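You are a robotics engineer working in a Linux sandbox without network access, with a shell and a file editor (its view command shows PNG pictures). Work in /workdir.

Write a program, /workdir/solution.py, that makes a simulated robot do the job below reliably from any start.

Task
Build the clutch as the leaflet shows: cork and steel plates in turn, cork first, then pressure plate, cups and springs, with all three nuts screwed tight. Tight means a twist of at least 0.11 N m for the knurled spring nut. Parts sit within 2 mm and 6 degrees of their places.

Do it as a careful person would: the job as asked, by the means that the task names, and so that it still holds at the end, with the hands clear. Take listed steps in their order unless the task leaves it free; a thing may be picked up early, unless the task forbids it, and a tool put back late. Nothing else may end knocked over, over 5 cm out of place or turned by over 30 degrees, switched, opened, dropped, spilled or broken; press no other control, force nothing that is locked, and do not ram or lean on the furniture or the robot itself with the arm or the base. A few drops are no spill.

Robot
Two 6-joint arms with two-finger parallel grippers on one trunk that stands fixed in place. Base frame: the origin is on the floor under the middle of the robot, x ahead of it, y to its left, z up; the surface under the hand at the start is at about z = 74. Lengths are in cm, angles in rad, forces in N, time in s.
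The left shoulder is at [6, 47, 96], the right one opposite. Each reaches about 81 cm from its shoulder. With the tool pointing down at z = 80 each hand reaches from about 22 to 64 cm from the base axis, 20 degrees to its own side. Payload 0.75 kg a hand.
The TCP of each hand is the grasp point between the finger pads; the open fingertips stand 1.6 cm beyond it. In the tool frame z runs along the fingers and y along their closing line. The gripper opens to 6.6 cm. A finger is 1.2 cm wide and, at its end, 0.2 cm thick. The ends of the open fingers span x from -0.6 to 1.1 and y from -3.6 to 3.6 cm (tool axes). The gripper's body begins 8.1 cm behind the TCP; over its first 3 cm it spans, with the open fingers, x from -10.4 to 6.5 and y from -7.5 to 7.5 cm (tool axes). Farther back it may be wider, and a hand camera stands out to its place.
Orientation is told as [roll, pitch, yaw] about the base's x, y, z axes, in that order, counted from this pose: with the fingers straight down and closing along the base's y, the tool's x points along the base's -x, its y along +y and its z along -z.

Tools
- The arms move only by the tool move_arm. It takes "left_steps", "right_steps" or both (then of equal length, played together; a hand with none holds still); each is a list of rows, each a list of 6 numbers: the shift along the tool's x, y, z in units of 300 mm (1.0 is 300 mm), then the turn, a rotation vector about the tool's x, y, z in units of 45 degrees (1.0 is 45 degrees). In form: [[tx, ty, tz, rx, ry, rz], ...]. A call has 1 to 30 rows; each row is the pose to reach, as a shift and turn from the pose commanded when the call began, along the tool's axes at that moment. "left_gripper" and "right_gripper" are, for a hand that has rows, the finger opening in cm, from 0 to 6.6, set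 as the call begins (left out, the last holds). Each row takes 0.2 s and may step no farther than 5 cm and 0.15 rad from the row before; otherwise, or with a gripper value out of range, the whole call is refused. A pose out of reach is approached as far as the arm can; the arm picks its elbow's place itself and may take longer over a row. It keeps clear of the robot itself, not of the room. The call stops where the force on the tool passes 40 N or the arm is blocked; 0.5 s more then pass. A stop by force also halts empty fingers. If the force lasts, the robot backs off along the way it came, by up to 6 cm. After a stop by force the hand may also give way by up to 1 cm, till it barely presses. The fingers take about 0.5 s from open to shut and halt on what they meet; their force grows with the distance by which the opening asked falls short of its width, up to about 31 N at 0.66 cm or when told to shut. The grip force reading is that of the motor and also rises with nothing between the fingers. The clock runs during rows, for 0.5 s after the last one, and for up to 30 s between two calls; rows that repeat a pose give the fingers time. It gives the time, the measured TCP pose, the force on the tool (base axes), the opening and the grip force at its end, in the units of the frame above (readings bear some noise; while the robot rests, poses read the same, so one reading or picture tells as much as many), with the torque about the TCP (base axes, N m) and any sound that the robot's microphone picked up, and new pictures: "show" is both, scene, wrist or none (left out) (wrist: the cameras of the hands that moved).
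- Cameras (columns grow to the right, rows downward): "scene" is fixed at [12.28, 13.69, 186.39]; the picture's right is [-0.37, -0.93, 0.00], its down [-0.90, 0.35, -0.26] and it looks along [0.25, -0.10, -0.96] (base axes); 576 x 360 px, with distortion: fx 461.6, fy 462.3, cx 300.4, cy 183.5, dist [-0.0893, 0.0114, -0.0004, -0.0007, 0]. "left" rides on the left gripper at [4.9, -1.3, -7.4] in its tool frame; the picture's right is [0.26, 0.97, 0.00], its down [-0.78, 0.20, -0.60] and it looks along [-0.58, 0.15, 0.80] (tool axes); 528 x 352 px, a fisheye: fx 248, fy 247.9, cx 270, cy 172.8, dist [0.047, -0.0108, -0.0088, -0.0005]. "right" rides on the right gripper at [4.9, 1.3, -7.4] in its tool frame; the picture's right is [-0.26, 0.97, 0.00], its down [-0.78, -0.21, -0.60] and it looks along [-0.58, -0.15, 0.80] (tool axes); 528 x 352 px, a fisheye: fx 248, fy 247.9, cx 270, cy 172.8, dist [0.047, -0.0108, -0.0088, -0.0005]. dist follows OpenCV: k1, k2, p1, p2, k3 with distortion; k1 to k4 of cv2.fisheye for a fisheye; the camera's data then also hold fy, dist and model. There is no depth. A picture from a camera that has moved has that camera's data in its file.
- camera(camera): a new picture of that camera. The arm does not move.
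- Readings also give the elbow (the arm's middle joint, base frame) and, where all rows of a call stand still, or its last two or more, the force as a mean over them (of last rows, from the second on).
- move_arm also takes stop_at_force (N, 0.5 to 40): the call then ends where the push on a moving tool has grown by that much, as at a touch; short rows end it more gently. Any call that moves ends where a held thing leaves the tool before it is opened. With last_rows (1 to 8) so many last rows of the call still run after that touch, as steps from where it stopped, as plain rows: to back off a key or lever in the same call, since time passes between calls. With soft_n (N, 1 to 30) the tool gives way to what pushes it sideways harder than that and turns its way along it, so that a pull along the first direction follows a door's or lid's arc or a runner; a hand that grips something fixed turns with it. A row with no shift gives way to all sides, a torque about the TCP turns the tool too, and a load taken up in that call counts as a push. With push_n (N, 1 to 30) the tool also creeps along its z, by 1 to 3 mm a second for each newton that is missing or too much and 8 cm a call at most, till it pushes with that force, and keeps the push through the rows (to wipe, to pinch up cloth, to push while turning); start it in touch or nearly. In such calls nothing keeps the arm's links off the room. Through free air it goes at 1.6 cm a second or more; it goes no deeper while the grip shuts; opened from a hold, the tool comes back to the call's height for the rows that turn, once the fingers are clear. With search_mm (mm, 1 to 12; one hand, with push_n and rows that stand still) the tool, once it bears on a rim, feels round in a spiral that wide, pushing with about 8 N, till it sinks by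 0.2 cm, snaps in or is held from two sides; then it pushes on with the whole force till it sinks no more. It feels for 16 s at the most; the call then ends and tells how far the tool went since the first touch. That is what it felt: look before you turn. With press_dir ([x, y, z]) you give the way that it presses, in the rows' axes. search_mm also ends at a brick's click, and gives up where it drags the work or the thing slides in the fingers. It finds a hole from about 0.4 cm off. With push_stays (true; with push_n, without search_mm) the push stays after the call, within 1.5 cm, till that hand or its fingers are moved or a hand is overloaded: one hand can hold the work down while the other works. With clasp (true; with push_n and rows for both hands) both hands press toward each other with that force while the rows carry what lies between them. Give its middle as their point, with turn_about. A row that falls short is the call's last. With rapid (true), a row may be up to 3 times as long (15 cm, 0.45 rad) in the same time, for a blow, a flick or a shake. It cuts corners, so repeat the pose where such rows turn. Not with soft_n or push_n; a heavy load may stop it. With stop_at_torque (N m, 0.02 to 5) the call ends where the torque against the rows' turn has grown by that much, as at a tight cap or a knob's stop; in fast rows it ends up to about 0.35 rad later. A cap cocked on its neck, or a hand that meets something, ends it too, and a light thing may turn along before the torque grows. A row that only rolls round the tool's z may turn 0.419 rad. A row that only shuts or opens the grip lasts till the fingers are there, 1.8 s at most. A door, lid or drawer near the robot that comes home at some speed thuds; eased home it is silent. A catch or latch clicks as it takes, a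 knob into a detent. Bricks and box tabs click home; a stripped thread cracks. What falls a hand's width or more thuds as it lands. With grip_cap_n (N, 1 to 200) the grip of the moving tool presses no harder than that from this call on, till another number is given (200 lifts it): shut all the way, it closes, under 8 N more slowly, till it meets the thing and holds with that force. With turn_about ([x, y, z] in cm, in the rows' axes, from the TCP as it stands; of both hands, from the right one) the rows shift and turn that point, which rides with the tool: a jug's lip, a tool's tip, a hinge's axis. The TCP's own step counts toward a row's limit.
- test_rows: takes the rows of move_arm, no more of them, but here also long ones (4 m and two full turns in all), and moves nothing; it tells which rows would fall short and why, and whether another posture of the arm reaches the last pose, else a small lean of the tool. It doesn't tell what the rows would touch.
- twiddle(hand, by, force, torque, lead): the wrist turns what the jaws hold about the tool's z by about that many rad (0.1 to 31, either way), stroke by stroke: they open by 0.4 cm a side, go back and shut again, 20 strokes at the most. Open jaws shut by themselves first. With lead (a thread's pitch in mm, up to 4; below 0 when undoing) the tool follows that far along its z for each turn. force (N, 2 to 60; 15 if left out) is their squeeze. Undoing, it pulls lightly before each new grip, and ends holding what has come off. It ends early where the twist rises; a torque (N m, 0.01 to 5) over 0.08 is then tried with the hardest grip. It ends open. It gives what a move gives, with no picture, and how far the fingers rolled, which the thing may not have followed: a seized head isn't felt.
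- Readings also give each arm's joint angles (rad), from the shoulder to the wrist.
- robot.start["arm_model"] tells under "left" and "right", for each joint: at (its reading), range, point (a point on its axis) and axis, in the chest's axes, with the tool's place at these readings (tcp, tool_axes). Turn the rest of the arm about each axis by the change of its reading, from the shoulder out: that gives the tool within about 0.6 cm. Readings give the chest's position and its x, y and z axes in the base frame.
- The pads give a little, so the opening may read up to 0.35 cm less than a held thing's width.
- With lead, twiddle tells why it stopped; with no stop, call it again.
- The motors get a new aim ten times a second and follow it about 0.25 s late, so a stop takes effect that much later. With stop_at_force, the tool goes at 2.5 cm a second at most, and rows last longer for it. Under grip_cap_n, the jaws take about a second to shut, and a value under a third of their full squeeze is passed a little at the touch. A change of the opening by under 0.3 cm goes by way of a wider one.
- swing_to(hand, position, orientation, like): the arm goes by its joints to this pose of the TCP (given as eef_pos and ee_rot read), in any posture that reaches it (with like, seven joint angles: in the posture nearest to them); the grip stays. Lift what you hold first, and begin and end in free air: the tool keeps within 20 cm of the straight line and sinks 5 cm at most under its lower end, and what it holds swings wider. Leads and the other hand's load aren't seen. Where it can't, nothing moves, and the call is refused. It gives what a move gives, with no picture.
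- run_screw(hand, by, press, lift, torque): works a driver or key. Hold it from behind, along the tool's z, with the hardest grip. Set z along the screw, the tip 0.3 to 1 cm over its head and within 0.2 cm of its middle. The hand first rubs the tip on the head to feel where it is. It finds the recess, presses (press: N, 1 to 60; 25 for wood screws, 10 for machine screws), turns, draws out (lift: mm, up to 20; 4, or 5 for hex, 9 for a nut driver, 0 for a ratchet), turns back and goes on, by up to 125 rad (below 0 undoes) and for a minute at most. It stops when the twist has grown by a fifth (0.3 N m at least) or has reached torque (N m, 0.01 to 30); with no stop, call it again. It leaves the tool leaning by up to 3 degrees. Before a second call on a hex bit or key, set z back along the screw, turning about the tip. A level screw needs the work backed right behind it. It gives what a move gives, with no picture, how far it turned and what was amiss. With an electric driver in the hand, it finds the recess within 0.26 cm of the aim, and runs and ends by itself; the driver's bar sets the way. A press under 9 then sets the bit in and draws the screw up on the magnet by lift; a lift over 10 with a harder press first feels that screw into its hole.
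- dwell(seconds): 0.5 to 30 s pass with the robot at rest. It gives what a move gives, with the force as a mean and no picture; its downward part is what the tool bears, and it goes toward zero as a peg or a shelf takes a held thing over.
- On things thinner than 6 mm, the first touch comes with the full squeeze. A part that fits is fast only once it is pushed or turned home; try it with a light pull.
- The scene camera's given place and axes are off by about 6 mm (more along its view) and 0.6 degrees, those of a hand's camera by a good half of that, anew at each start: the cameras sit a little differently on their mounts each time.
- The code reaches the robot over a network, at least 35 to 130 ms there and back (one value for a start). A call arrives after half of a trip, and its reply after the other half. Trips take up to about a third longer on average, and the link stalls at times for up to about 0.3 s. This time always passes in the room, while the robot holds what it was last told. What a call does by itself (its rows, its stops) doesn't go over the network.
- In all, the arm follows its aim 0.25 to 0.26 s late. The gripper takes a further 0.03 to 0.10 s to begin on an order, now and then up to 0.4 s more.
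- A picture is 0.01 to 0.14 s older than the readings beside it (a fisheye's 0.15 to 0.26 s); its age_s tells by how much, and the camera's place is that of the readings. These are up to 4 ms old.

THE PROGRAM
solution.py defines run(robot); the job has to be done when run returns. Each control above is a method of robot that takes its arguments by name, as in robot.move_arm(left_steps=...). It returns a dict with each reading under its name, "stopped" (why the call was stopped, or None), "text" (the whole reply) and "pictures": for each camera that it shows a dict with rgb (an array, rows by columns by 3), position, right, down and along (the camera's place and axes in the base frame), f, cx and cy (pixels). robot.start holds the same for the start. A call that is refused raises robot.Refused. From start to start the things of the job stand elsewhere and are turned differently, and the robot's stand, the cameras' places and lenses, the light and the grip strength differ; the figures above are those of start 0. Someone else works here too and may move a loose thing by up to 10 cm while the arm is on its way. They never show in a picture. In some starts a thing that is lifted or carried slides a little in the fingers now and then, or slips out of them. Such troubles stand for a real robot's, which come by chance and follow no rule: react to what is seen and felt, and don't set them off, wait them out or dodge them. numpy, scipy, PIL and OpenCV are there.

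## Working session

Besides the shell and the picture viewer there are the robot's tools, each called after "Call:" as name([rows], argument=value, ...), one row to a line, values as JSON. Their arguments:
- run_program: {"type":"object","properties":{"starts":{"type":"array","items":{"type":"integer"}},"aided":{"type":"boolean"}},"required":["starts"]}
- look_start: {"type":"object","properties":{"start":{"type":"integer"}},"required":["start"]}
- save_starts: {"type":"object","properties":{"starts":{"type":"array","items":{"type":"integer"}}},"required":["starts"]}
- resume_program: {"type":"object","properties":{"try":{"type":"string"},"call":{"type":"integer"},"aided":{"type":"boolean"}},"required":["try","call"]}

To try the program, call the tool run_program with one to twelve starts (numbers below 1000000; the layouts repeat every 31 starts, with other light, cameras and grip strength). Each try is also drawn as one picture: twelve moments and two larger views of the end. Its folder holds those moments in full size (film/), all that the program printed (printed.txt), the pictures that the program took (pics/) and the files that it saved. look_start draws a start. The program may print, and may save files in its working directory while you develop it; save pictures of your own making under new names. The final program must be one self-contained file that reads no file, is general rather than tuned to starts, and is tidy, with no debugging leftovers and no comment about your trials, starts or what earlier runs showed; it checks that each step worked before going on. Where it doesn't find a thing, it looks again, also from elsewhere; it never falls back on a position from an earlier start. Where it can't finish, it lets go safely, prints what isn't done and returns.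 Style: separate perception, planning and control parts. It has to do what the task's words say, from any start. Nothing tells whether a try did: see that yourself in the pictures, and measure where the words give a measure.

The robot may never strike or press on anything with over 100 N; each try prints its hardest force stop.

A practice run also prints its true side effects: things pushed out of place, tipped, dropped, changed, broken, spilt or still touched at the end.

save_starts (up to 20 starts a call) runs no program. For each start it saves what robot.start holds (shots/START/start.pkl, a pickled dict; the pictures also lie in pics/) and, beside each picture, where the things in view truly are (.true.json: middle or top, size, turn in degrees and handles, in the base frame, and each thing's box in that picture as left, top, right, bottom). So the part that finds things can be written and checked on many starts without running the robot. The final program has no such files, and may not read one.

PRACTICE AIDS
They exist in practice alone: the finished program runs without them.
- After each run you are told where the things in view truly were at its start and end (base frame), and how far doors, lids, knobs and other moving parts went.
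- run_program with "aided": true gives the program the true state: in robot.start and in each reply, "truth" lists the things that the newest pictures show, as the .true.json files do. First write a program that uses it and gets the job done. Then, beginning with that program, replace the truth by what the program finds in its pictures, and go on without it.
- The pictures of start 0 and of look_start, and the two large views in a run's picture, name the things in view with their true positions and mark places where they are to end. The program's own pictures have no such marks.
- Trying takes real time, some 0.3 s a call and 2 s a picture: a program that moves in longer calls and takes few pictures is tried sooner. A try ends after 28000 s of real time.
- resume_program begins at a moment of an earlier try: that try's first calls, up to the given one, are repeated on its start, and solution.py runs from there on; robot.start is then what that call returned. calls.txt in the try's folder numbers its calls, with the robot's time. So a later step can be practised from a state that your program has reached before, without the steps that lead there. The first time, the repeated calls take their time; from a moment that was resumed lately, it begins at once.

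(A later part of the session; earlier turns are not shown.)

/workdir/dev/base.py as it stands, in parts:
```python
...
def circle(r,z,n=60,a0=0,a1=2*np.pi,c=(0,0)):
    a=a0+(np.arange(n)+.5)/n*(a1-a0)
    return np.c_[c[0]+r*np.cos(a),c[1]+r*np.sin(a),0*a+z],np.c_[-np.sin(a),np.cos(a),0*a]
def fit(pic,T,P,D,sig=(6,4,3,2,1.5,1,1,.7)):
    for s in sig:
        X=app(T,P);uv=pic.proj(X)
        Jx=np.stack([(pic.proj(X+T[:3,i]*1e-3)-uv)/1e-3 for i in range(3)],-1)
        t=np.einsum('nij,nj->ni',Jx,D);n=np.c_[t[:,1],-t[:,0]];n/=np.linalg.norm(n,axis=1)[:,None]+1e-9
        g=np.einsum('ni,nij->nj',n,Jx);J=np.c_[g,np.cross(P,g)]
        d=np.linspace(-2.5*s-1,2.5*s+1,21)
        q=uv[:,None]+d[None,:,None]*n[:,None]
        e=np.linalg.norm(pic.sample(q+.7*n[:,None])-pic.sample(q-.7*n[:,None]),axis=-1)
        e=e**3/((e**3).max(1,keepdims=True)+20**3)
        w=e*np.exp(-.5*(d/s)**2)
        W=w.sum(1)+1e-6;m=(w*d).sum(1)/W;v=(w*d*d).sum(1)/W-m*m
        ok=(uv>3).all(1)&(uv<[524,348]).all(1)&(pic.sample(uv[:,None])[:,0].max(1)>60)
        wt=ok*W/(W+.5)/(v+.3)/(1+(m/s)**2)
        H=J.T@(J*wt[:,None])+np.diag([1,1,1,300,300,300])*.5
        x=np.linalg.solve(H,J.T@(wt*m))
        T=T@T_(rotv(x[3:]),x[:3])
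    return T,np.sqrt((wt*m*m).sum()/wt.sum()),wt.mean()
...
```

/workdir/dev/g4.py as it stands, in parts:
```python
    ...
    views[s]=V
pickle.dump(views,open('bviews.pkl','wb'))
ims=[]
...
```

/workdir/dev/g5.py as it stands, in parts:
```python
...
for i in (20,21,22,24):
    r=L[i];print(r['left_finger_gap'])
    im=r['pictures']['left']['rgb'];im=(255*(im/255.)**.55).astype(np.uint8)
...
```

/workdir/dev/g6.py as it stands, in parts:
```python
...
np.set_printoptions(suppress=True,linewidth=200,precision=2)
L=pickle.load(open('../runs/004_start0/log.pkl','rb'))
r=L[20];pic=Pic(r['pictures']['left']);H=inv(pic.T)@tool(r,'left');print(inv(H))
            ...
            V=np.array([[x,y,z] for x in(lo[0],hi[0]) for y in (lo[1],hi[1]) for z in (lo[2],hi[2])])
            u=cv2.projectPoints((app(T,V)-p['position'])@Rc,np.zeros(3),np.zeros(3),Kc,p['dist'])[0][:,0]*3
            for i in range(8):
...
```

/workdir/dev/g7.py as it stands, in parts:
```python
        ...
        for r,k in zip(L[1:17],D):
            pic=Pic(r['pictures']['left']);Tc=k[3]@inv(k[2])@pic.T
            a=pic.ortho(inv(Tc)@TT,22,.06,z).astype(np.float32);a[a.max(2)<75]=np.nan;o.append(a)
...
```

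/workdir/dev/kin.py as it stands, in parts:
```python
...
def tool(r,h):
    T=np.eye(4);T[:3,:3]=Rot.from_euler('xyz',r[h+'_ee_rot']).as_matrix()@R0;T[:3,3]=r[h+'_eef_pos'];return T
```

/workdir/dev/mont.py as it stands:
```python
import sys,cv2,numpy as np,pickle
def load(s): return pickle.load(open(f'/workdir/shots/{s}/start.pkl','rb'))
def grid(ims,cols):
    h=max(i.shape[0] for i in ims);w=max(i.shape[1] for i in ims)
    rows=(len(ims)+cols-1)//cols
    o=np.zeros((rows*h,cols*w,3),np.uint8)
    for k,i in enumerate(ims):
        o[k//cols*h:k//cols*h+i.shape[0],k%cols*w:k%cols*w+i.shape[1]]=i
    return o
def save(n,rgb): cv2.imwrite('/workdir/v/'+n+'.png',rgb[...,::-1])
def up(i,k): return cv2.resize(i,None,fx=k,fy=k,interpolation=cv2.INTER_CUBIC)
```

View /workdir/v/a.png

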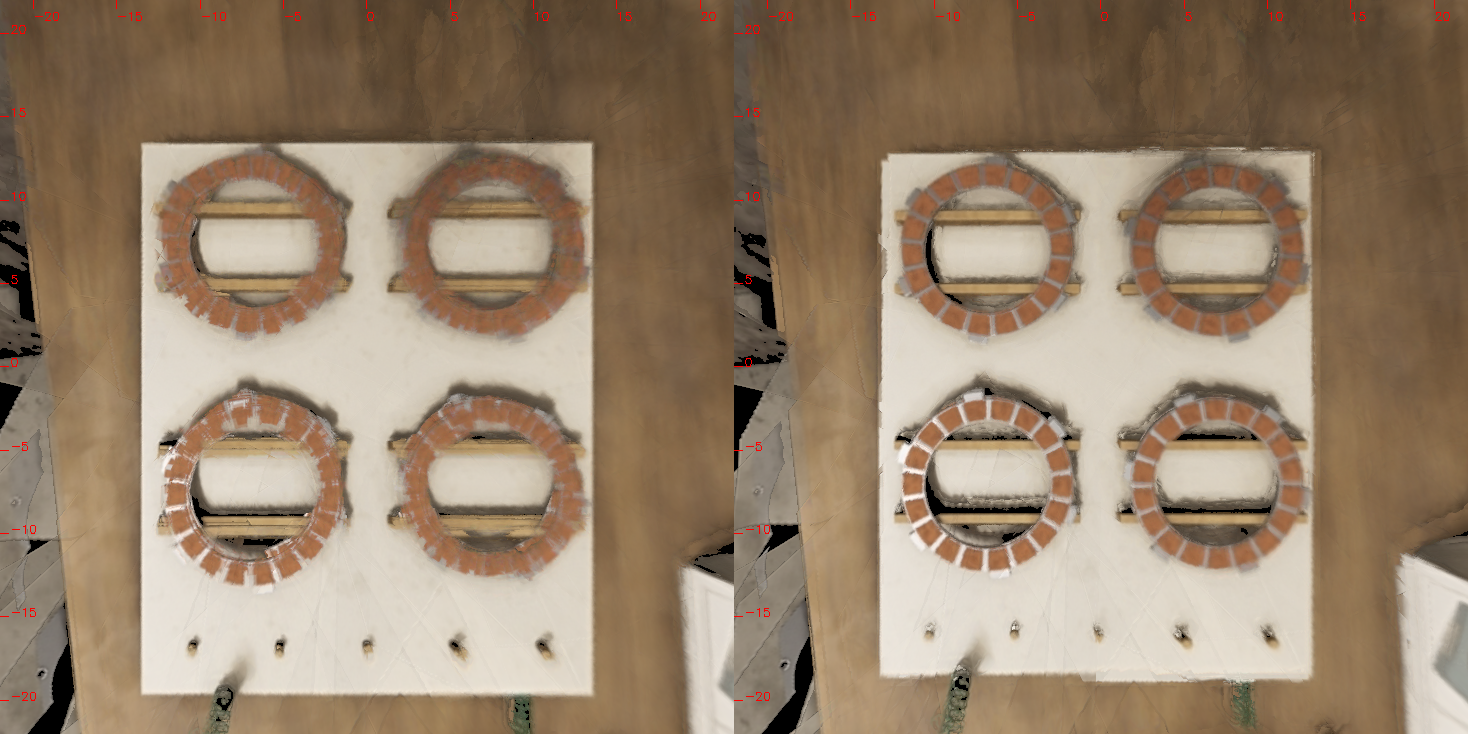

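```bash
cd /workdir; df -h . | tail -1; mkdir -p src; cat > src/a_geometry.py <<'E'
import itertools
from collections import namedtuple

import cv2
import numpy as np
from scipy.spatial.transform import Rotation

cv2.setNumThreads(1)

TABLE = 74.0
UP = np.array([0.0, 0.0, 1.0])
DOWNWARD = np.diag([-1.0, 1.0, -1.0])
DEG = np.pi / 180


class Setback(Exception):
    """A step did not work out."""


# --------------------------------------------------------------------------
# Geometry: poses are 4 x 4 matrices, lengths are in cm
# --------------------------------------------------------------------------

def turn(vector):
    return cv2.Rodrigues(np.asarray(vector, float))[0]


def turn_vector(rotation):
    return Rotation.from_matrix(rotation).as_rotvec()


def rot_y(angle):
    c, s = np.cos(angle), np.sin(angle)
    return np.array([[c, 0, s], [0, 1, 0], [-s, 0, c]])


def rot_z(angle):
    c, s = np.cos(angle), np.sin(angle)
    return np.array([[c, -s, 0], [s, c, 0], [0, 0, 1]])


def pose(rotation=None, place=(0, 0, 0)):
    matrix = np.eye(4)
    if rotation is not None:
        matrix[:3, :3] = rotation
    matrix[:3, 3] = place
    return matrix


def flat_pose(x, y, z, yaw=0.0):
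    return pose(rot_z(yaw), (x, y, z))


def inverse(matrix):
    return pose(matrix[:3, :3].T, -matrix[:3, :3].T @ matrix[:3, 3])


def apply(matrix, points):
    return np.asarray(points) @ matrix[:3, :3].T + matrix[:3, 3]


def step_pose(step):
    """The pose of a shift and a rotation vector."""
    return pose(turn(step[3:]), step[:3])


def step_between(start, end):
    """Shift and rotation vector from one pose to another, in the first one's axes."""
    change = inverse(start) @ end
    return np.r_[change[:3, 3], turn_vector(change[:3, :3])]


def shifted(matrix, shift):
    return pose(matrix[:3, :3], matrix[:3, 3] + shift)


def raised(matrix, height):
    return shifted(matrix, height * UP)


def yaw_of(matrix):
    return np.arctan2(matrix[1, 0] - matrix[0, 1], matrix[0, 0] + matrix[1, 1])


def lean_of(matrix):
    """Angle between a pose's z axis and the vertical."""
    return np.arccos(np.clip(matrix[2, 2], -1, 1))


def wrap(angle, period=2 * np.pi):
    return (angle + period / 2) % period - period / 2


def unit(vector):
    return vector / (np.linalg.norm(vector, axis=-1, keepdims=True) + 1e-12)


def apart(a, b):
    """Horizontal distance between two poses."""
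    return np.hypot(*(a[:2, 3] - b[:2, 3]))


def heading(angle):
    return np.array([np.cos(angle), np.sin(angle), 0.0])


def box_distance(points, low, high):
    """Signed distance from points to an axis-aligned box."""
    excess = np.maximum(np.asarray(low) - points, points - np.asarray(high))
    return np.linalg.norm(np.maximum(excess, 0), axis=-1) + np.minimum(excess.max(-1), 0)


def cylinder_distance(points, radius, low, high):
    """Signed distance from points to a cylinder about the z axis."""
    across = np.hypot(points[..., 0], points[..., 1]) - radius
    along = np.maximum(low - points[..., 2], points[..., 2] - high)
    outside = np.hypot(np.maximum(across, 0), np.maximum(along, 0))
    return outside + np.minimum(np.maximum(across, along), 0)


class Linkage:
    """Kinematics of one arm.

    Its joints are heading, shoulder (from upright), elbow (from straight),
    forearm roll, wrist pitch and wrist roll.
    """

    def __init__(self, model, chest):
        points = np.array(model["point"])
        self.shoulder = points[1] + chest
        self.upper = np.linalg.norm(points[3] - points[1])
        self.fore = np.linalg.norm(points[5] - points[3])
        self.hand = np.linalg.norm(model["tcp"] - points[5])

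    def forward(self, q):
        upper = rot_z(q[0]) @ rot_y(q[1])
        fore = upper @ rot_y(q[2])
        hand = fore @ rot_z(q[3]) @ rot_y(q[4]) @ rot_z(q[5])
        reach = self.upper * upper[:, 2] + self.fore * fore[:, 2] + self.hand * hand[:, 2]
        return pose(hand, self.shoulder + reach)

    def joints(self, tool):
        wrist = tool[:3, 3] - self.hand * tool[:3, 2] - self.shoulder
        cosine = (wrist @ wrist - self.upper ** 2 - self.fore ** 2) / (2 * self.upper * self.fore)
        elbow = np.arccos(np.clip(cosine, -1, 1))
        shoulder = np.arctan2(np.hypot(wrist[0], wrist[1]), wrist[2]) - np.arctan2(
            self.fore * np.sin(elbow), self.upper + self.fore * np.cos(elbow))
        bearing = np.arctan2(wrist[1], wrist[0])
        hand = (rot_z(bearing) @ rot_y(shoulder + elbow)).T @ tool[:3, :3]
        return np.array([bearing, shoulder, elbow, np.arctan2(hand[1, 2], hand[0, 2]),
                         np.arccos(np.clip(hand[2, 2], -1, 1)),
                         np.arctan2(hand[2, 1], -hand[2, 0])])

    def levers(self, q):
        """How far the hand lies out from the shoulder, the elbow and the wrist, in arm lengths."""
        hand = 0.4 * self.hand * (np.sin(q[1] + q[2]) * np.cos(q[4])
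                                  + np.cos(q[1] + q[2]) * np.sin(q[4]) * np.cos(q[3]))
        fore = hand + self.fore * np.sin(q[1] + q[2])
        return np.array([fore + self.upper * np.sin(q[1]), fore, hand]) / (self.upper + self.fore)


E
cat > src/b_shapes.py <<'E'
# --------------------------------------------------------------------------
# Perception: the shapes of things, as the edges that an eye sees of them
#
# edges(eye) gives points, tangents and whether each is in sight, all in the
# thing's own frame.
# --------------------------------------------------------------------------

def arc(radius, height, count, start=0.0, end=2 * np.pi, centre=(0, 0)):
    angle = start + (np.arange(count) + 0.5) / count * (end - start)
    cos, sin, zero = np.cos(angle), np.sin(angle), np.zeros(count)
    return (np.c_[centre[0] + radius * cos, centre[1] + radius * sin, zero + height],
            np.c_[-sin, cos, zero])


def line(start, end, count):
    start, end = np.array(start, float), np.array(end, float)
    share = (np.arange(count)[:, None] + 0.5) / count
    return start + share * (end - start), np.tile(unit(end - start), (count, 1))


def joined(pieces):
    return tuple(np.concatenate(column) for column in zip(*pieces))


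def repeated(pieces, count, first=0.0):
    """Edges copied evenly round the z axis."""
    points, tangents = joined(pieces)
    turns = [rot_z(first + 2 * np.pi * k / count).T for k in range(count)]
    return joined([(points @ r, tangents @ r) for r in turns])


def rectangle(low, high, height, count):
    corners = [(low[0], low[1]), (high[0], low[1]), (high[0], high[1]), (low[0], high[1])]
    return joined([line((*corners[k - 1], height), (*corners[k], height), count) for k in range(4)])


def flanks(eye, radius, low, high, count, centre=(0, 0)):
    """The two outline edges of an upright cylinder."""
    offset = eye[:2] - np.asarray(centre)
    spread = np.arccos(min(radius / (np.hypot(*offset) + 1e-9), 1.0))
    bearing = np.arctan2(offset[1], offset[0])
    feet = [centre + radius * heading(bearing + side * spread)[:2] for side in (-1, 1)]
    return joined([line((*foot, low), (*foot, high), count) for foot in feet])


def sight_at(points, eye, height):
    """Where the lines of sight from points to the eye pass a height."""
    share = (height - points[:, 2]) / (eye[2] - points[:, 2])
    return points + share[:, None] * (eye - points)


def everything(edges):
    return (*edges, np.ones(len(edges[0]), bool))


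class Fingertips:
    """The outlines of the two fingertips, in the tool's frame."""

    far, near, end, thick = -0.15, 0.65, 1.6, 0.2
    far_slope, near_slope, toe_in, back_slope = 0.37, 0.25, 0.09, 0.3

    def __init__(self, gap):
        self.gap = gap

    def corners(self, side, rise):
        """Far and near corners of the pad, then of the back, at a height over the tip."""
        pad = self.gap / 2 + self.toe_in * rise
        back = self.gap / 2 + self.thick + self.back_slope * rise
        return np.array([(x, side * y, self.end - rise) for y in (pad, back) for x in (
            self.far - self.far_slope * rise, self.near + self.near_slope * rise)])

    def edges(self, eye):
        pieces = []
        for side in (-1, 1):
            tip, upper = self.corners(side, 0), self.corners(side, 2.5)
            pieces += [line(tip[0], tip[1], 10), line(tip[0], upper[0], 14), line(tip[3], upper[3], 14)]
        return everything(joined(pieces))

    def hulls(self):
        """Convex pieces that enclose the fingers."""
        for side in (-1, 1):
            yield np.r_[self.corners(side, 0), self.corners(side, 5.4)]
            yield np.r_[self.corners(side, 4), self.corners(side, 8.5)]
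            yield np.array([(x, side * (self.gap / 2 + y), z) for y in (0.4, 2.3) for x, z in (
                (1.8, -3.8), (2.55, -4.6), (2.85, -5.2), (2.8, -5.9), (2.2, -7.5), (0, -7.5))])


class Tray:
    """A white board with four pairs of rails; its frame lies on the table amid the rails."""

    half_depth, inner, outer, top = 13.55, 19.65, 13.45, 1.4
    rail_top, rail_half_length, rail_half_width, rail_spacing = 2.3, 5.5, 0.3, 2.2
    slot_x, slot_y = 6.8, 6.9

    def __init__(self, side):
        self.side = side

    def bounds(self):
        ends = sorted((self.side * self.outer, -self.side * self.inner))
        return np.array([-self.half_depth, ends[0]]), np.array([self.half_depth, ends[1]])

    def slots(self):
        return np.array([(x * self.slot_x, y * self.slot_y) for x in (-1, 1) for y in (-1, 1)])

    def rails(self):
        return np.array([slot + (0, side * self.rail_spacing) for slot in self.slots() for side in (-1, 1)])

    def pegs(self):
        places = np.linspace(-10.4, 10.4, 5) if self.side > 0 else np.linspace(-7.8, 7.8, 4)
        return np.array([(x, -16.8 * self.side) for x in places])

    def edges(self, eye):
        pieces = [rectangle(*self.bounds(), self.top, 50)]
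        for x, y in self.rails():
            for side in (-1, 1):
                edge = y + side * self.rail_half_width
                pieces.append(line((x - 2.4, edge, self.rail_top), (x + 2.4, edge, self.rail_top), 5))
        return everything(joined(pieces))


class CorkPlate:
    """A ring with six outer tabs and eighteen cork pads; its frame lies on its top."""

    name, symmetry = "cork plate", 6
    inner, outer, thick = 3.75, 5.08, 0.35
    tab_end, tab_half_width = 5.55, 0.57
    pad_inner, pad_outer, pad_half_angle = 3.82, 5.06, 8 * DEG

    def edges(self, eye):
        half, inside, outside = self.pad_half_angle, self.pad_inner, self.pad_outer
        pad = [arc(outside, 0, 4, -half, half), arc(inside, 0, 3, -half, half)]
        pad += [line((inside + 0.1) * heading(a), (outside - 0.1) * heading(a), 3) for a in (-half, half)]
        width, level = self.tab_half_width, -0.08
        tab = [arc(self.tab_end, level, 5, -0.08, 0.08)]
        tab += [line((outside + 0.1, y, level), (self.tab_end - 0.1, y, level), 2) for y in (-width, width)]
        return everything(joined([repeated(pad, 18), repeated(tab, 6)]))


class SteelPlate:
    """A ring with six inner teeth; its frame lies on its top."""

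    name, symmetry = "steel plate", 6
    inner, outer, thick = 3.68, 4.95, 0.2
    tooth_end, tooth_half_width = 3.38, 0.42

    def edges(self, eye):
        width = self.tooth_half_width
        sector = [arc(self.inner, 0, 14, 0.16, np.pi / 3 - 0.16), arc(self.tooth_end, 0, 5, -0.09, 0.09),
                  arc(self.outer, 0, 22, 0, np.pi / 3)]
        sector += [line((self.tooth_end + 0.05, y, 0), (self.inner - 0.08, y, 0), 3) for y in (-width, width)]
        return everything(repeated(sector, 6))


class PressurePlate:
    """A red disc with three holes and a knob; its frame lies on the disc's top."""

    name, symmetry = "pressure plate", 3
    outer, thick = 5.1, 0.4
    hole, hole_circle, knob, knob_top = 0.83, 2.05, 0.6, 1.2

    def edges(self, eye):
        holes = repeated([arc(self.hole, 0, 24, centre=(self.hole_circle, 0))], 3)
        points, tangents = joined([arc(self.outer, 0, 90), holes])
        rim = np.arange(len(points)) < 90
        outward = np.c_[tangents[:, 1], -tangents[:, 0]] * np.where(rim, 1, -1)[:, None]
        side_shows = np.sum(outward * (eye - points)[:, :2], axis=1) > 0
        points[side_shows, 2] = -self.thick
        seen = np.ones(len(points), bool)
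        for height in (0.4, 0.8, self.knob_top):
            seen &= np.hypot(*sight_at(points, eye, height)[:, :2].T) > self.knob + 0.1
        return points, tangents, seen


class Basket:
    """The slotted basket with hub and studs on its blue base; its frame lies on the table."""

    name = "clutch basket"
    base_x, base_y, base_top = 7.6, 6.8, 1.5
    gear, floor = 6.4, 3.5
    wall_inner, wall_outer, wall_top, wall_shoulder = 5.17, 5.55, 6.5, 6.0
    slot_half_width, slot_mouth = 0.68, 0.95
    hub_inner, hub_outer, hub_top, hub_floor, hub_ribs = 3.0, 3.28, 5.9, 3.8, 3.6
    stud, stud_circle, stud_top, first_stud = 0.25, 2.05, 8.6, np.pi / 2

    def studs(self):
        return np.array([self.stud_circle * heading(self.first_stud + k * 2 * np.pi / 3)[:2] for k in range(3)])

    def stud_edges(self, eye, lowest):
        pieces = []
        for centre in self.studs():
            pieces += [flanks(eye, self.stud, lowest, self.stud_top - 0.2, 8, centre),
                       arc(self.stud, self.stud_top, 8, centre=centre)]
        return joined(pieces)

    def wall_edges(self):
        mouth, half = self.slot_mouth / self.wall_outer + 0.02, self.slot_half_width
        sector = [arc(self.wall_outer, self.wall_top, 20, mouth, np.pi / 3 - mouth),
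                  arc(self.wall_inner, self.wall_shoulder, 8, mouth, np.pi / 3 - mouth)]
        for radius, y in itertools.product((self.wall_inner, self.wall_outer), (-half, half)):
            x = np.sqrt(radius ** 2 - y ** 2)
            sector.append(line((x, y, self.floor + 0.1), (x, y, self.wall_shoulder - 0.1), 6))
        return repeated(sector, 6)

    def solid(self, points):
        radius, height = np.hypot(points[..., 0], points[..., 1]), points[..., 2]
        across = np.abs(radius * np.sin(wrap(np.arctan2(points[..., 1], points[..., 0]), np.pi / 3)))
        top = np.interp(radius, (self.wall_inner, self.wall_outer - 0.1), (self.wall_shoulder, self.wall_top))
        wall = ((radius > self.wall_inner + 0.02) & (radius < self.wall_outer - 0.02)
                & (height < top - 0.02) & (across > self.slot_half_width + 0.02))
        hub = (radius > self.hub_inner + 0.02) & (radius < self.hub_outer - 0.02) & (height < self.hub_top - 0.02)
        return wall | hub | ((radius < self.gear) & (height < self.floor - 0.1))

    def in_sight(self, points, eye):
        sight = (eye - points) / np.maximum(eye[2] - points[:, 2:], 1.0)
        rises = np.linspace(0.2, 2.25, 22) ** 2
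        return ~self.solid(points[:, None] + rises[None, :, None] * sight[:, None]).any(axis=1)

    def edges(self, eye):
        points, tangents = joined([
            rectangle((-self.base_x, -self.base_y), (self.base_x, self.base_y), self.base_top, 24),
            self.wall_edges(), self.stud_edges(eye, 6.0),
            arc(self.hub_inner, self.hub_top, 60), arc(self.hub_outer, self.hub_top, 60)])
        return points, tangents, self.in_sight(points, eye)


E
cat > src/c_vision.py <<'E'
# --------------------------------------------------------------------------
# Perception: pictures, and fitting shapes to them
# --------------------------------------------------------------------------

Fit = namedtuple("Fit", "pose information support count")


class Picture:
    """One picture of a hand's fisheye camera, taken from the pose `camera`."""

    def __init__(self, data, camera):
        self.camera = camera
        self.focal = np.array([data["f"], data["fy"]])
        self.centre = np.array([data["cx"], data["cy"]])
        self.lens = np.array(data["dist"])
        self.colour = cv2.GaussianBlur(data["rgb"].astype(np.float32), (0, 0), 0.5)
        self.slope_x = cv2.Scharr(self.colour, -1, 1, 0, scale=1 / 32)
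        self.slope_y = cv2.Scharr(self.colour, -1, 0, 1, scale=1 / 32)
        lit = (data["rgb"].max(axis=2) > 12).astype(np.uint8)
        rim = cv2.convexHull(cv2.findNonZero(cv2.erode(lit, np.ones((3, 3), np.uint8))))
        self.free = cv2.fillConvexPoly(np.zeros_like(lit), rim, 1)
        self.free = cv2.erode(self.free, np.ones((5, 5), np.uint8), borderValue=0)
        grain = np.linalg.norm(self.slope_x, axis=2)[self.free > 0]
        self.faint = max(3.0, 3.0 * np.percentile(grain, 40))
        self.directions = {}

    def distorted(self, angle):
        square, k = angle * angle, self.lens
        return 1 + square * (k[0] + square * (k[1] + square * (k[2] + square * k[3])))

    def pixels(self, points):
        """Pixels of points given in the camera's frame."""
        radius = np.hypot(points[..., 0], points[..., 1]) + 1e-9
        angle = np.minimum(np.arctan2(radius, points[..., 2]), 1.35)
        return points[..., :2] * (angle * self.distorted(angle) / radius)[..., None] * self.focal + self.centre

    def project(self, points):
        """Pixels of points given in the base frame."""
        return self.pixels(apply(inverse(self.camera), points))

    def rays(self, pixels):
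        """Directions of pixels in the base frame."""
        flat = (np.asarray(pixels, float) - self.centre) / self.focal
        radius = np.linalg.norm(flat, axis=-1) + 1e-9
        angle = radius
        for _ in range(6):
            angle = radius / self.distorted(np.minimum(angle, 1.35))
        rays = np.concatenate([flat * (np.sin(angle) / radius)[..., None], np.cos(angle)[..., None]], -1)
        return rays @ self.camera[:3, :3].T

    def on_level(self, pixels, height):
        """Where pixels lie if they show something at this height."""
        rays = self.rays(pixels)
        length = (height - self.camera[2, 3]) / np.minimum(rays[..., 2], -1e-3)
        return self.camera[:3, 3] + rays * length[..., None]

    def eye_in(self, frame):
        return apply(inverse(frame), self.camera[:3, 3])

    def hide(self, hull, margin=3):
        """Leaves out what a convex body, given by its corners in the base frame, covers."""
        share = np.linspace(0, 1, 4)[:, None, None, None]
        points = hull[None, :, None] * share + hull[None, None, :] * (1 - share)
        outline = cv2.convexHull(np.round(self.project(points.reshape(-1, 3))).astype(np.int32))
        cv2.fillConvexPoly(self.free, outline, 0)
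        cv2.polylines(self.free, [outline], True, 0, 2 * margin)

    def shows(self, pixels):
        return sample(self.free, pixels, cv2.INTER_NEAREST) > 0

    def edge_directions(self, blur):
        """Cosine and sine of twice the direction across the edges, weighted by their presence."""
        if blur not in self.directions:
            xx, yy = np.sum(self.slope_x ** 2, axis=2), np.sum(self.slope_y ** 2, axis=2)
            xy = np.sum(self.slope_x * self.slope_y, axis=2)
            weight = self.free / (xx + yy + np.float32(2 * self.faint ** 2))
            field = np.dstack([(xx - yy) * weight, 2 * xy * weight])
            self.directions[blur] = cv2.GaussianBlur(field, (0, 0), blur)
        return self.directions[blur]


def sample(image, pixels, method=cv2.INTER_LINEAR):
    grid = np.ascontiguousarray(pixels, np.float32)
    grid = grid.reshape(-1, 1, 2) if grid.ndim < 3 else grid.reshape(-1, *grid.shape[-2:])
    return cv2.remap(image, grid, None, method).reshape(pixels.shape[:-1] + image.shape[2:])


def edge_scores(picture, shape, poses, blur=1.5):
    """How well a shape's edges match the picture at each of some poses close to each other."""
    poses = np.asarray(poses)
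    points, tangents, seen = shape.edges(picture.eye_in(poses[len(poses) // 2]))
    keep = np.flatnonzero(seen)[::1 + seen.sum() // 260]
    local = (inverse(picture.camera) @ poses).astype(np.float32)
    turns = local[:, :3, :3].transpose(0, 2, 1)
    places = points[keep].astype(np.float32) @ turns + local[:, None, :3, 3]
    pixels = picture.pixels(places)
    along = unit(picture.pixels(places + 0.02 * tangents[keep].astype(np.float32) @ turns) - pixels)
    field = sample(picture.edge_directions(blur), pixels)
    match = field[..., 0] * (along[..., 1] ** 2 - along[..., 0] ** 2) - field[..., 1] * 2 * along[..., 0] * along[..., 1]
    return match.sum(axis=1) / (picture.shows(pixels).sum(axis=1) + 0.15 * len(keep))


def slid(start, reach, spacing, yaws=(0.0,)):
    """Poses on a level grid round a pose, each turned about its own z by the yaws."""
    count = int(round(reach / spacing))
    shifts = np.arange(-count, count + 1) * spacing
    turned = np.array([start @ pose(rot_z(yaw)) for yaw in yaws])
    poses = np.tile(turned, (len(shifts), len(shifts), 1, 1, 1))
    poses[..., 0, 3] += shifts[:, None, None]
    poses[..., 1, 3] += shifts[None, :, None]
    return poses.reshape(-1, 4, 4)


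def edge_offsets(picture, place, points, tangents, spread):
    """Looks across each model edge for the picture's edges.

    Gives the offsets in pixels, their weights, how the offsets answer a step of the
    shape, and how well each point is borne out where it stands.
    """
    local = inverse(picture.camera) @ place
    places = apply(local, points)
    pixels = picture.pixels(places)
    motion = np.stack([(picture.pixels(places + 1e-3 * local[:3, k]) - pixels) / 1e-3 for k in range(3)], -1)
    along = unit(np.einsum("nij,nj->ni", motion, tangents))
    across = np.c_[along[:, 1], -along[:, 0]]
    pull = np.einsum("ni,nij->nj", across, motion)
    reach = 2.5 * spread + 1.5
    offsets = np.linspace(-reach, reach, 2 * int(min(reach / 0.5, max(12, reach))) + 1)
    probes = pixels[:, None] + offsets[None, :, None] * across[:, None]
    slope_x, slope_y = sample(picture.slope_x, probes), sample(picture.slope_y, probes)
    normal = np.linalg.norm(slope_x * across[:, :1, None] + slope_y * across[:, 1:, None], axis=2)
    skew = np.linalg.norm(slope_x * along[:, :1, None] + slope_y * along[:, 1:, None], axis=2)
    before, here, after = normal[:, :-2], normal[:, 1:-1], normal[:, 2:]
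    peak = (here > before) & (here >= after) & picture.shows(probes)[:, 1:-1]
    nudge = np.clip(0.5 * (after - before) / np.maximum(2 * here - before - after, 1e-6), -0.5, 0.5)
    found = offsets[1:-1] + nudge * (offsets[1] - offsets[0])
    strength = peak * np.maximum(here ** 2 - 3 * skew[:, 1:-1] ** 2, 0)
    strength /= strength + picture.faint ** 2 + 0.1 * strength.max(axis=1, keepdims=True)
    chance = strength * np.exp(-0.5 * (found / spread) ** 2)
    total = chance.sum(axis=1) + 1e-9
    mean = (chance * found).sum(axis=1) / total
    variance = (chance * found ** 2).sum(axis=1) / total - mean ** 2
    weight = total / (total + 0.25) / (variance + 0.15 + 0.1 * spread ** 2)
    borne = (strength * np.exp(-0.5 * (found / 0.7) ** 2)).max(axis=1)
    return mean, weight, np.c_[pull, np.cross(points, pull)], borne


def doubt(shift, rise, lean, spin):
    """Information matrix of a guessed pose from its spreads in cm and degrees."""
    return np.diag(1 / np.array([shift, shift, rise, lean * DEG, lean * DEG, spin * DEG]) ** 2)


def fit_shape(picture, shape, guess, prior, spreads=(2.5, 2, 1.5, 1, 0.8, 0.7), start=None):
    """Draws a shape onto the picture's edges; `prior` tells how far the guess is trusted."""
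    place = guess if start is None else start
    for spread in spreads:
        points, tangents, seen = shape.edges(picture.eye_in(place))
        seen = seen & picture.shows(picture.project(apply(place, points)))
        if seen.sum() < 8:
            return Fit(guess, np.zeros((6, 6)), 0.0, 0)
        for _ in range(2):
            offset, weight, answer, borne = edge_offsets(picture, place, points[seen], tangents[seen], spread)
            weighted = 0.15 * answer.T * weight
            information = weighted @ answer
            step = np.linalg.solve(information + prior, weighted @ offset + prior @ step_between(place, guess))
            place = place @ step_pose(step)
    return Fit(place, information, borne.mean(), int(seen.sum()))


E
cat > dev/lib.py <<'E'
import os,glob,pickle,json,sys
os.environ['OPENBLAS_NUM_THREADS']='1'
for f in sorted(glob.glob('/workdir/src/*.py')): exec(compile(open(f).read(),f,'exec'))
from mont import load,grid,save,up
np.set_printoptions(suppress=True,linewidth=200,precision=2)
def read_tool(r,h): return pose(Rotation.from_euler('xyz',r[h+'_ee_rot']).as_matrix()@DOWNWARD,r[h+'_eef_pos'])
def read_cam(d):
    u,_,v=np.linalg.svd(np.c_[d['right'],d['down'],d['along']]);return pose(u@v,d['position'])
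def overlay(pic,items,k=3,crop=None,mask=False,gamma=1):
    im=(255*(np.clip(pic.colour,0,255)/255)**gamma).astype(np.uint8)
    if mask: im[pic.free==0]=im[pic.free==0]//2+np.array([0,0,100],np.uint8)
    im=up(im,k).copy();U=[]
    for it,col in zip(items,[(0,255,0),(255,0,255),(0,255,255),(255,255,0)]*9):
        P,D,s=it[0].edges(pic.eye_in(it[1]));u=pic.project(apply(it[1],P[s]));u=u[pic.shows(u)];U.append(u)
        for a in u: cv2.circle(im,tuple(int(v) for v in ((a+.5)*k-.5)*4),3,col,-1,cv2.LINE_AA,2)
    if crop:
        u=np.concatenate(U);c=((u.min(0)+u.max(0))/2 if len(u) else np.array([264,100]))
        x0=int(np.clip(c[0]-crop[0]/2,0,528-crop[0]));y0=int(np.clip(c[1]-crop[1]/2,0,352-crop[1]))
        im=im[y0*k:(y0+crop[1])*k,x0*k:(x0+crop[0])*k]
    return np.ascontiguousarray(im)
def label(im,t):
    cv2.putText(im,t,(3,14),0,.5,(0,0,0),3);cv2.putText(im,t,(3,14),0,.5,(255,255,0),1);return im
def shape_bundle(views,names,prior,spreads=(2,1.5,1,1,.8,.7,.7),sig=.3):
    """views: [pic, shape, guess, pose]; tunes class attributes"""
    cls=type(views[0][1]);x0=np.array([getattr(cls,n) for n in names],float)
    for sp in spreads:
        H=np.eye(len(names))/sig**2;x=np.array([getattr(cls,n) for n in names],float);b=H@(x0-x)
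        for v in views:
            pic,sh,g,T=v;f=fit_shape(pic,sh,g,prior,(sp,),T);v[3]=T=f.pose
            eye=pic.eye_in(T);P,D,s=sh.edges(eye);s=s&pic.shows(pic.project(apply(T,P)))
            if s.sum()<8: continue
            m,w,J,_=edge_offsets(pic,T,P[s],D[s],sp);S=[];w=w*.15
            for n in names:
                a=getattr(cls,n);setattr(cls,n,a+1e-4);S.append(np.sum(J[:,:3]*(sh.edges(eye)[0]-P)[s],1)/1e-4);setattr(cls,n,a)
            S=np.array(S).T;A=np.linalg.inv(J.T*w@J+prior);C=S.T*w@J
            H+=S.T*w@S-C@A@C.T;b+=S.T*w@m-C@A@(J.T*w@m+prior@step_between(T,g))
        for n,v in zip(names,x+np.linalg.solve(H,b)): setattr(cls,n,float(v))
    print(', '.join('%s %.3f(%.3f)'%(n,getattr(cls,n),e) for n,e in zip(names,np.sqrt(np.diag(np.linalg.inv(H))))))
E
cd dev; cat > h1.py <<'E'
from lib import *
V=[]
for s in range(34):
    S=load(s)
    for h in('left','right'):
        d=S['pictures'][h];pic=Picture(d,read_cam(d));T=read_tool(S,h);sh=Fingertips(S[h+'_finger_gap'])
        if s<2: print(step_between(T,pic.camera))
        P=np.array([T@pose(None,(x,y,z)) for x in np.arange(-.8,.81,.1) for y in np.arange(-.8,.81,.1) for z in (-.6,-.3,0,.3,.6)])
        b=P[np.argmax(edge_scores(pic,sh,P,2))]
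        f=fit_shape(pic,sh,T,doubt(.3,.3,.35,.35),start=b);V.append([pic,sh,T,f.pose])
shape_bundle(V,['far','near','far_slope','near_slope','back_slope','toe_in','thick'],doubt(.3,.3,.35,.35),spreads=(3,3,2,2,1.5,1,1,.8,.7,.7),sig=.1)
E_=np.array([step_between(v[2],v[3])[:3] for v in V]);print(E_.mean(0),E_.std(0),np.abs(E_).max(0))
print(np.array([fit_shape(v[0],v[1],v[2],doubt(.3,.3,.35,.35),(.7,),v[3]).support for v in V]))
ims=[overlay(v[0],[(v[1],v[3])],3,(260,130)) for v in V[:4]]
L=pickle.load(open('../runs/004_start0/log.pkl','rb'));H=inverse(V[0][0].camera)@V[0][3]
for i in (20,21,22,24):
    d=L[i]['pictures']['left'];pic=Picture(d,np.eye(4));sh=Fingertips(L[i]['left_finger_gap'])
    for hull in sh.hulls(): pic.hide(apply(H,hull))
    ims.append(cv2.resize(overlay(pic,[],1,mask=True,gamma=.6),(585,390)))
save('a',grid(ims,2))
E
python3 h1.py
```

```text
/dev/vda        252G  1.7G   80G   3% /
[ 5.01 -1.29 -7.4  -0.54 -0.42  1.27]
[ 4.86  1.32 -7.47 -0.45 -0.58  1.76]
[ 4.74 -1.29 -7.41 -0.54 -0.42  1.27]
[ 4.77  1.24 -7.35 -0.45 -0.58  1.76]
far -0.152(0.033), near 0.800(0.035), far_slope 0.362(0.011), near_slope 0.207(0.009), back_slope 0.414(0.027), toe_in 0.099(0.005), thick 0.284(0.052)
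[ 0.02 -0.02  0.02] [0.3  0.24 0.35] [0.65 0.69 0.81]
[0.8  0.85 0.83 0.86 0.81 0.87 0.83 0.85 0.83 0.87 0.83 0.82 0.83 0.87 0.81 0.88 0.81 0.85 0.83 0.87 0.83 0.88 0.83 0.81 0.85 0.87 0.85 0.79 0.85 0.84 0.84 0.86 0.83 0.86 0.81 0.88 0.85 0.83 0.84
 0.81 0.82 0.76 0.83 0.87 0.84 0.85 0.83 0.85 0.87 0.84 0.87 0.81 0.82 0.88 0.84 0.79 0.86 0.88 0.82 0.72 0.87 0.88 0.79 0.87 0.82 0.81 0.81 0.87]
```

View /workdir/v/a.png

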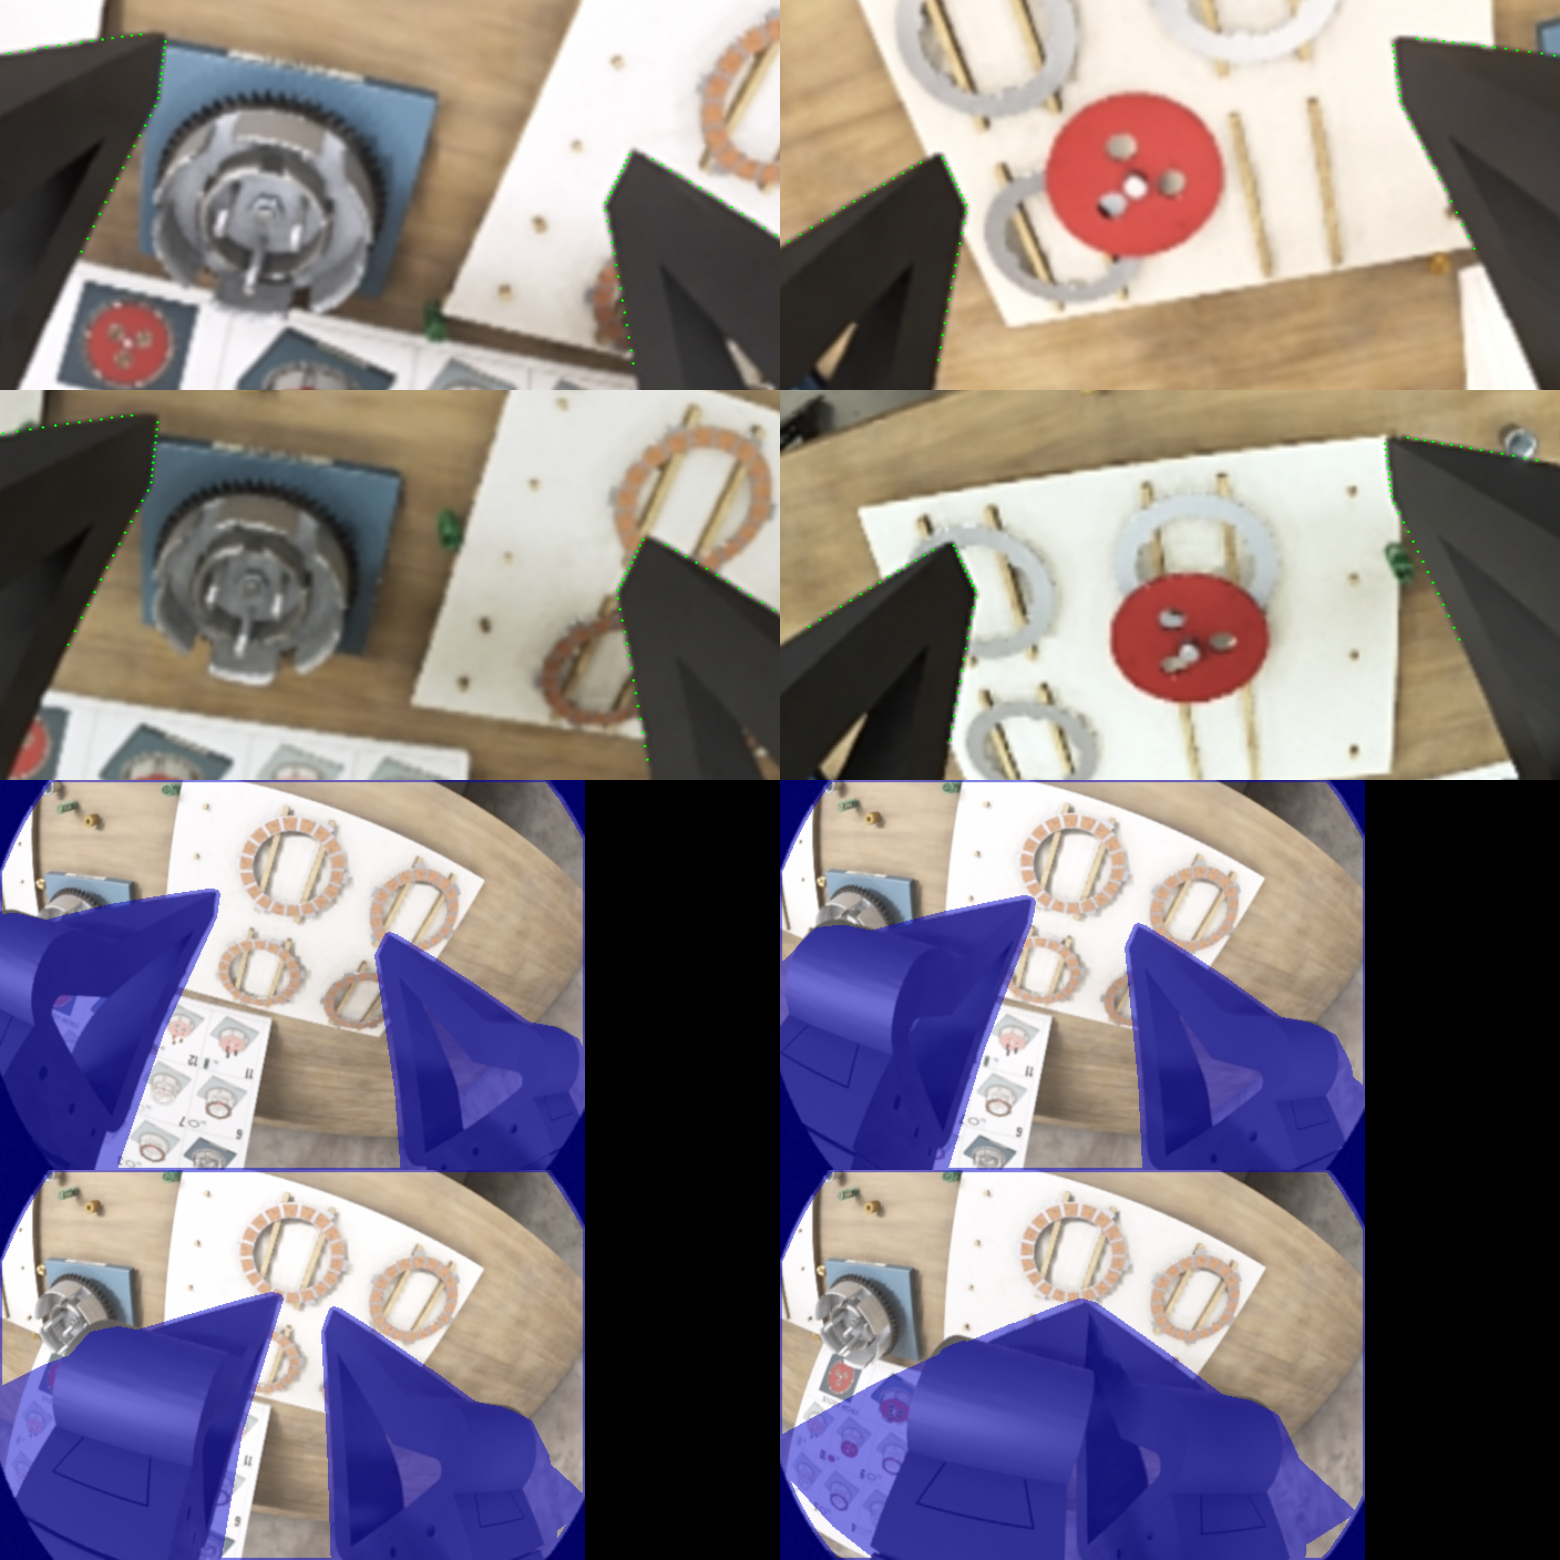

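```bash
cd /workdir; python3 - <<'E'
import re
p='src/b_shapes.py';s=open(p).read()
s=s.replace("far, near, end, thick = -0.15, 0.65, 1.6, 0.2","far, near, end, thick = -0.15, 0.8, 1.6, 0.27")
s=s.replace("far_slope, near_slope, toe_in, back_slope = 0.37, 0.25, 0.09, 0.3","far_slope, near_slope, toe_in, back_slope = 0.36, 0.207, 0.1, 0.415")
s=s.replace("back = self.gap / 2 + self.thick + self.back_slope * rise","back = self.gap / 2 + min(self.thick + self.back_slope * rise, 2.5)")
s=s.replace("(1.8, -3.8), (2.55, -4.6), (2.85, -5.2), (2.8, -5.9)","(1.8, -3.8), (2.65, -4.6), (2.95, -5.2), (2.9, -5.9)").replace("for y in (0.4, 2.3)","for y in (0.4, 2.45)")
open(p,'w').write(s)
E
cd dev; cat > h2.py <<'E'
from lib import *
BV=pickle.load(open('bviews.pkl','rb'))
V=[];sh=Basket()
for s in BV:
    S=load(s);d=S['pictures']['left'];pic=Picture(d,read_cam(d));T=read_tool(S,'left');ft=Fingertips(6.6)
    P=np.array([T@pose(None,(x,y,z)) for x in np.arange(-.8,.81,.1) for y in np.arange(-.8,.81,.1) for z in (-.6,-.3,0,.3,.6)])
    H=inverse(pic.camera)@fit_shape(pic,ft,T,doubt(.3,.3,.35,.35),start=P[np.argmax(edge_scores(pic,ft,P,2))]).pose
    for d,T in BV[s]:
        pic=Picture(d,inverse(T))
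        for hull in ft.hulls(): pic.hide(apply(pic.camera@H,hull))
        P=slid(np.eye(4),.6,.1);b=P[np.argmax(edge_scores(pic,sh,P))]
        V.append([pic,sh,np.eye(4),fit_shape(pic,sh,np.eye(4),doubt(.4,.3,.6,1),start=b).pose])
N='base_top wall_inner wall_outer wall_top wall_shoulder slot_half_width hub_inner hub_outer hub_top stud stud_circle stud_top'.split()
pr=doubt(.4,.3,.6,1)
shape_bundle(V,N,pr,spreads=(2.5,2,2,1.5,1.5,1,1,.8,.7,.7))
F=[fit_shape(v[0],sh,v[2],pr,(.7,),v[3]) for v in V]
print(np.array([f.support for f in F]))
for k in range(0,56,4): print(step_between(np.eye(4),V[k][3])*[1,1,1,57,57,57])
save('a',grid([overlay(V[k][0],[(sh,V[k][3])],3,(240,200)) for k in (2,17,20,33,45,50)],3))
E
python3 h2.py
```

```text
base_top 1.512(0.039), wall_inner 5.223(0.005), wall_outer 5.603(0.005), wall_top 6.722(0.040), wall_shoulder 6.613(0.041), slot_half_width 0.660(0.002), hub_inner 3.026(0.003), hub_outer 3.301(0.004), hub_top 5.961(0.041), stud 0.254(0.002), stud_circle 2.118(0.003), stud_top 8.611(0.042)
[0.65 0.6  0.64 0.61 0.53 0.64 0.53 0.64 0.65 0.6  0.63 0.63 0.57 0.63 0.59 0.56 0.62 0.56 0.5  0.61 0.51 0.67 0.57 0.59 0.64 0.63 0.53 0.6  0.64 0.63 0.64 0.66 0.52 0.61 0.53 0.65 0.62 0.6  0.66
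 0.64 0.59 0.62 0.59 0.55 0.6  0.61 0.49 0.65 0.5  0.62 0.62 0.57 0.59 0.58 0.55 0.63]
[-0.1  -0.27 -0.06  0.16  0.48 -0.41]
[-0.01 -0.17 -0.    0.1   0.12 -0.24]
[-0.09 -0.28 -0.03  0.14  0.38 -0.14]
[ 0.03 -0.22 -0.04  0.02  0.19 -0.09]
[ 0.05  0.24 -0.13 -0.21 -0.01  0.01]
[-0.04  0.25 -0.01 -0.04 -0.12  0.15]
[ 0.11  0.23 -0.12 -0.12  0.04 -0.06]
[-0.16  0.21  0.04 -0.21 -0.2  -0.2 ]
[-0.25  0.23  0.12 -0.1   0.23  0.06]
[-0.2   0.2   0.03 -0.23 -0.1  -0.27]
[-0.14  0.3   0.01 -0.04 -0.06 -0.26]
[-0.49 -1.02  0.12  0.04 -0.76 -0.41]
[-0.44 -1.01  0.34 -0.6  -0.29 -0.43]
[-0.53 -0.98  0.26 -0.09 -0.84 -0.5 ]
```

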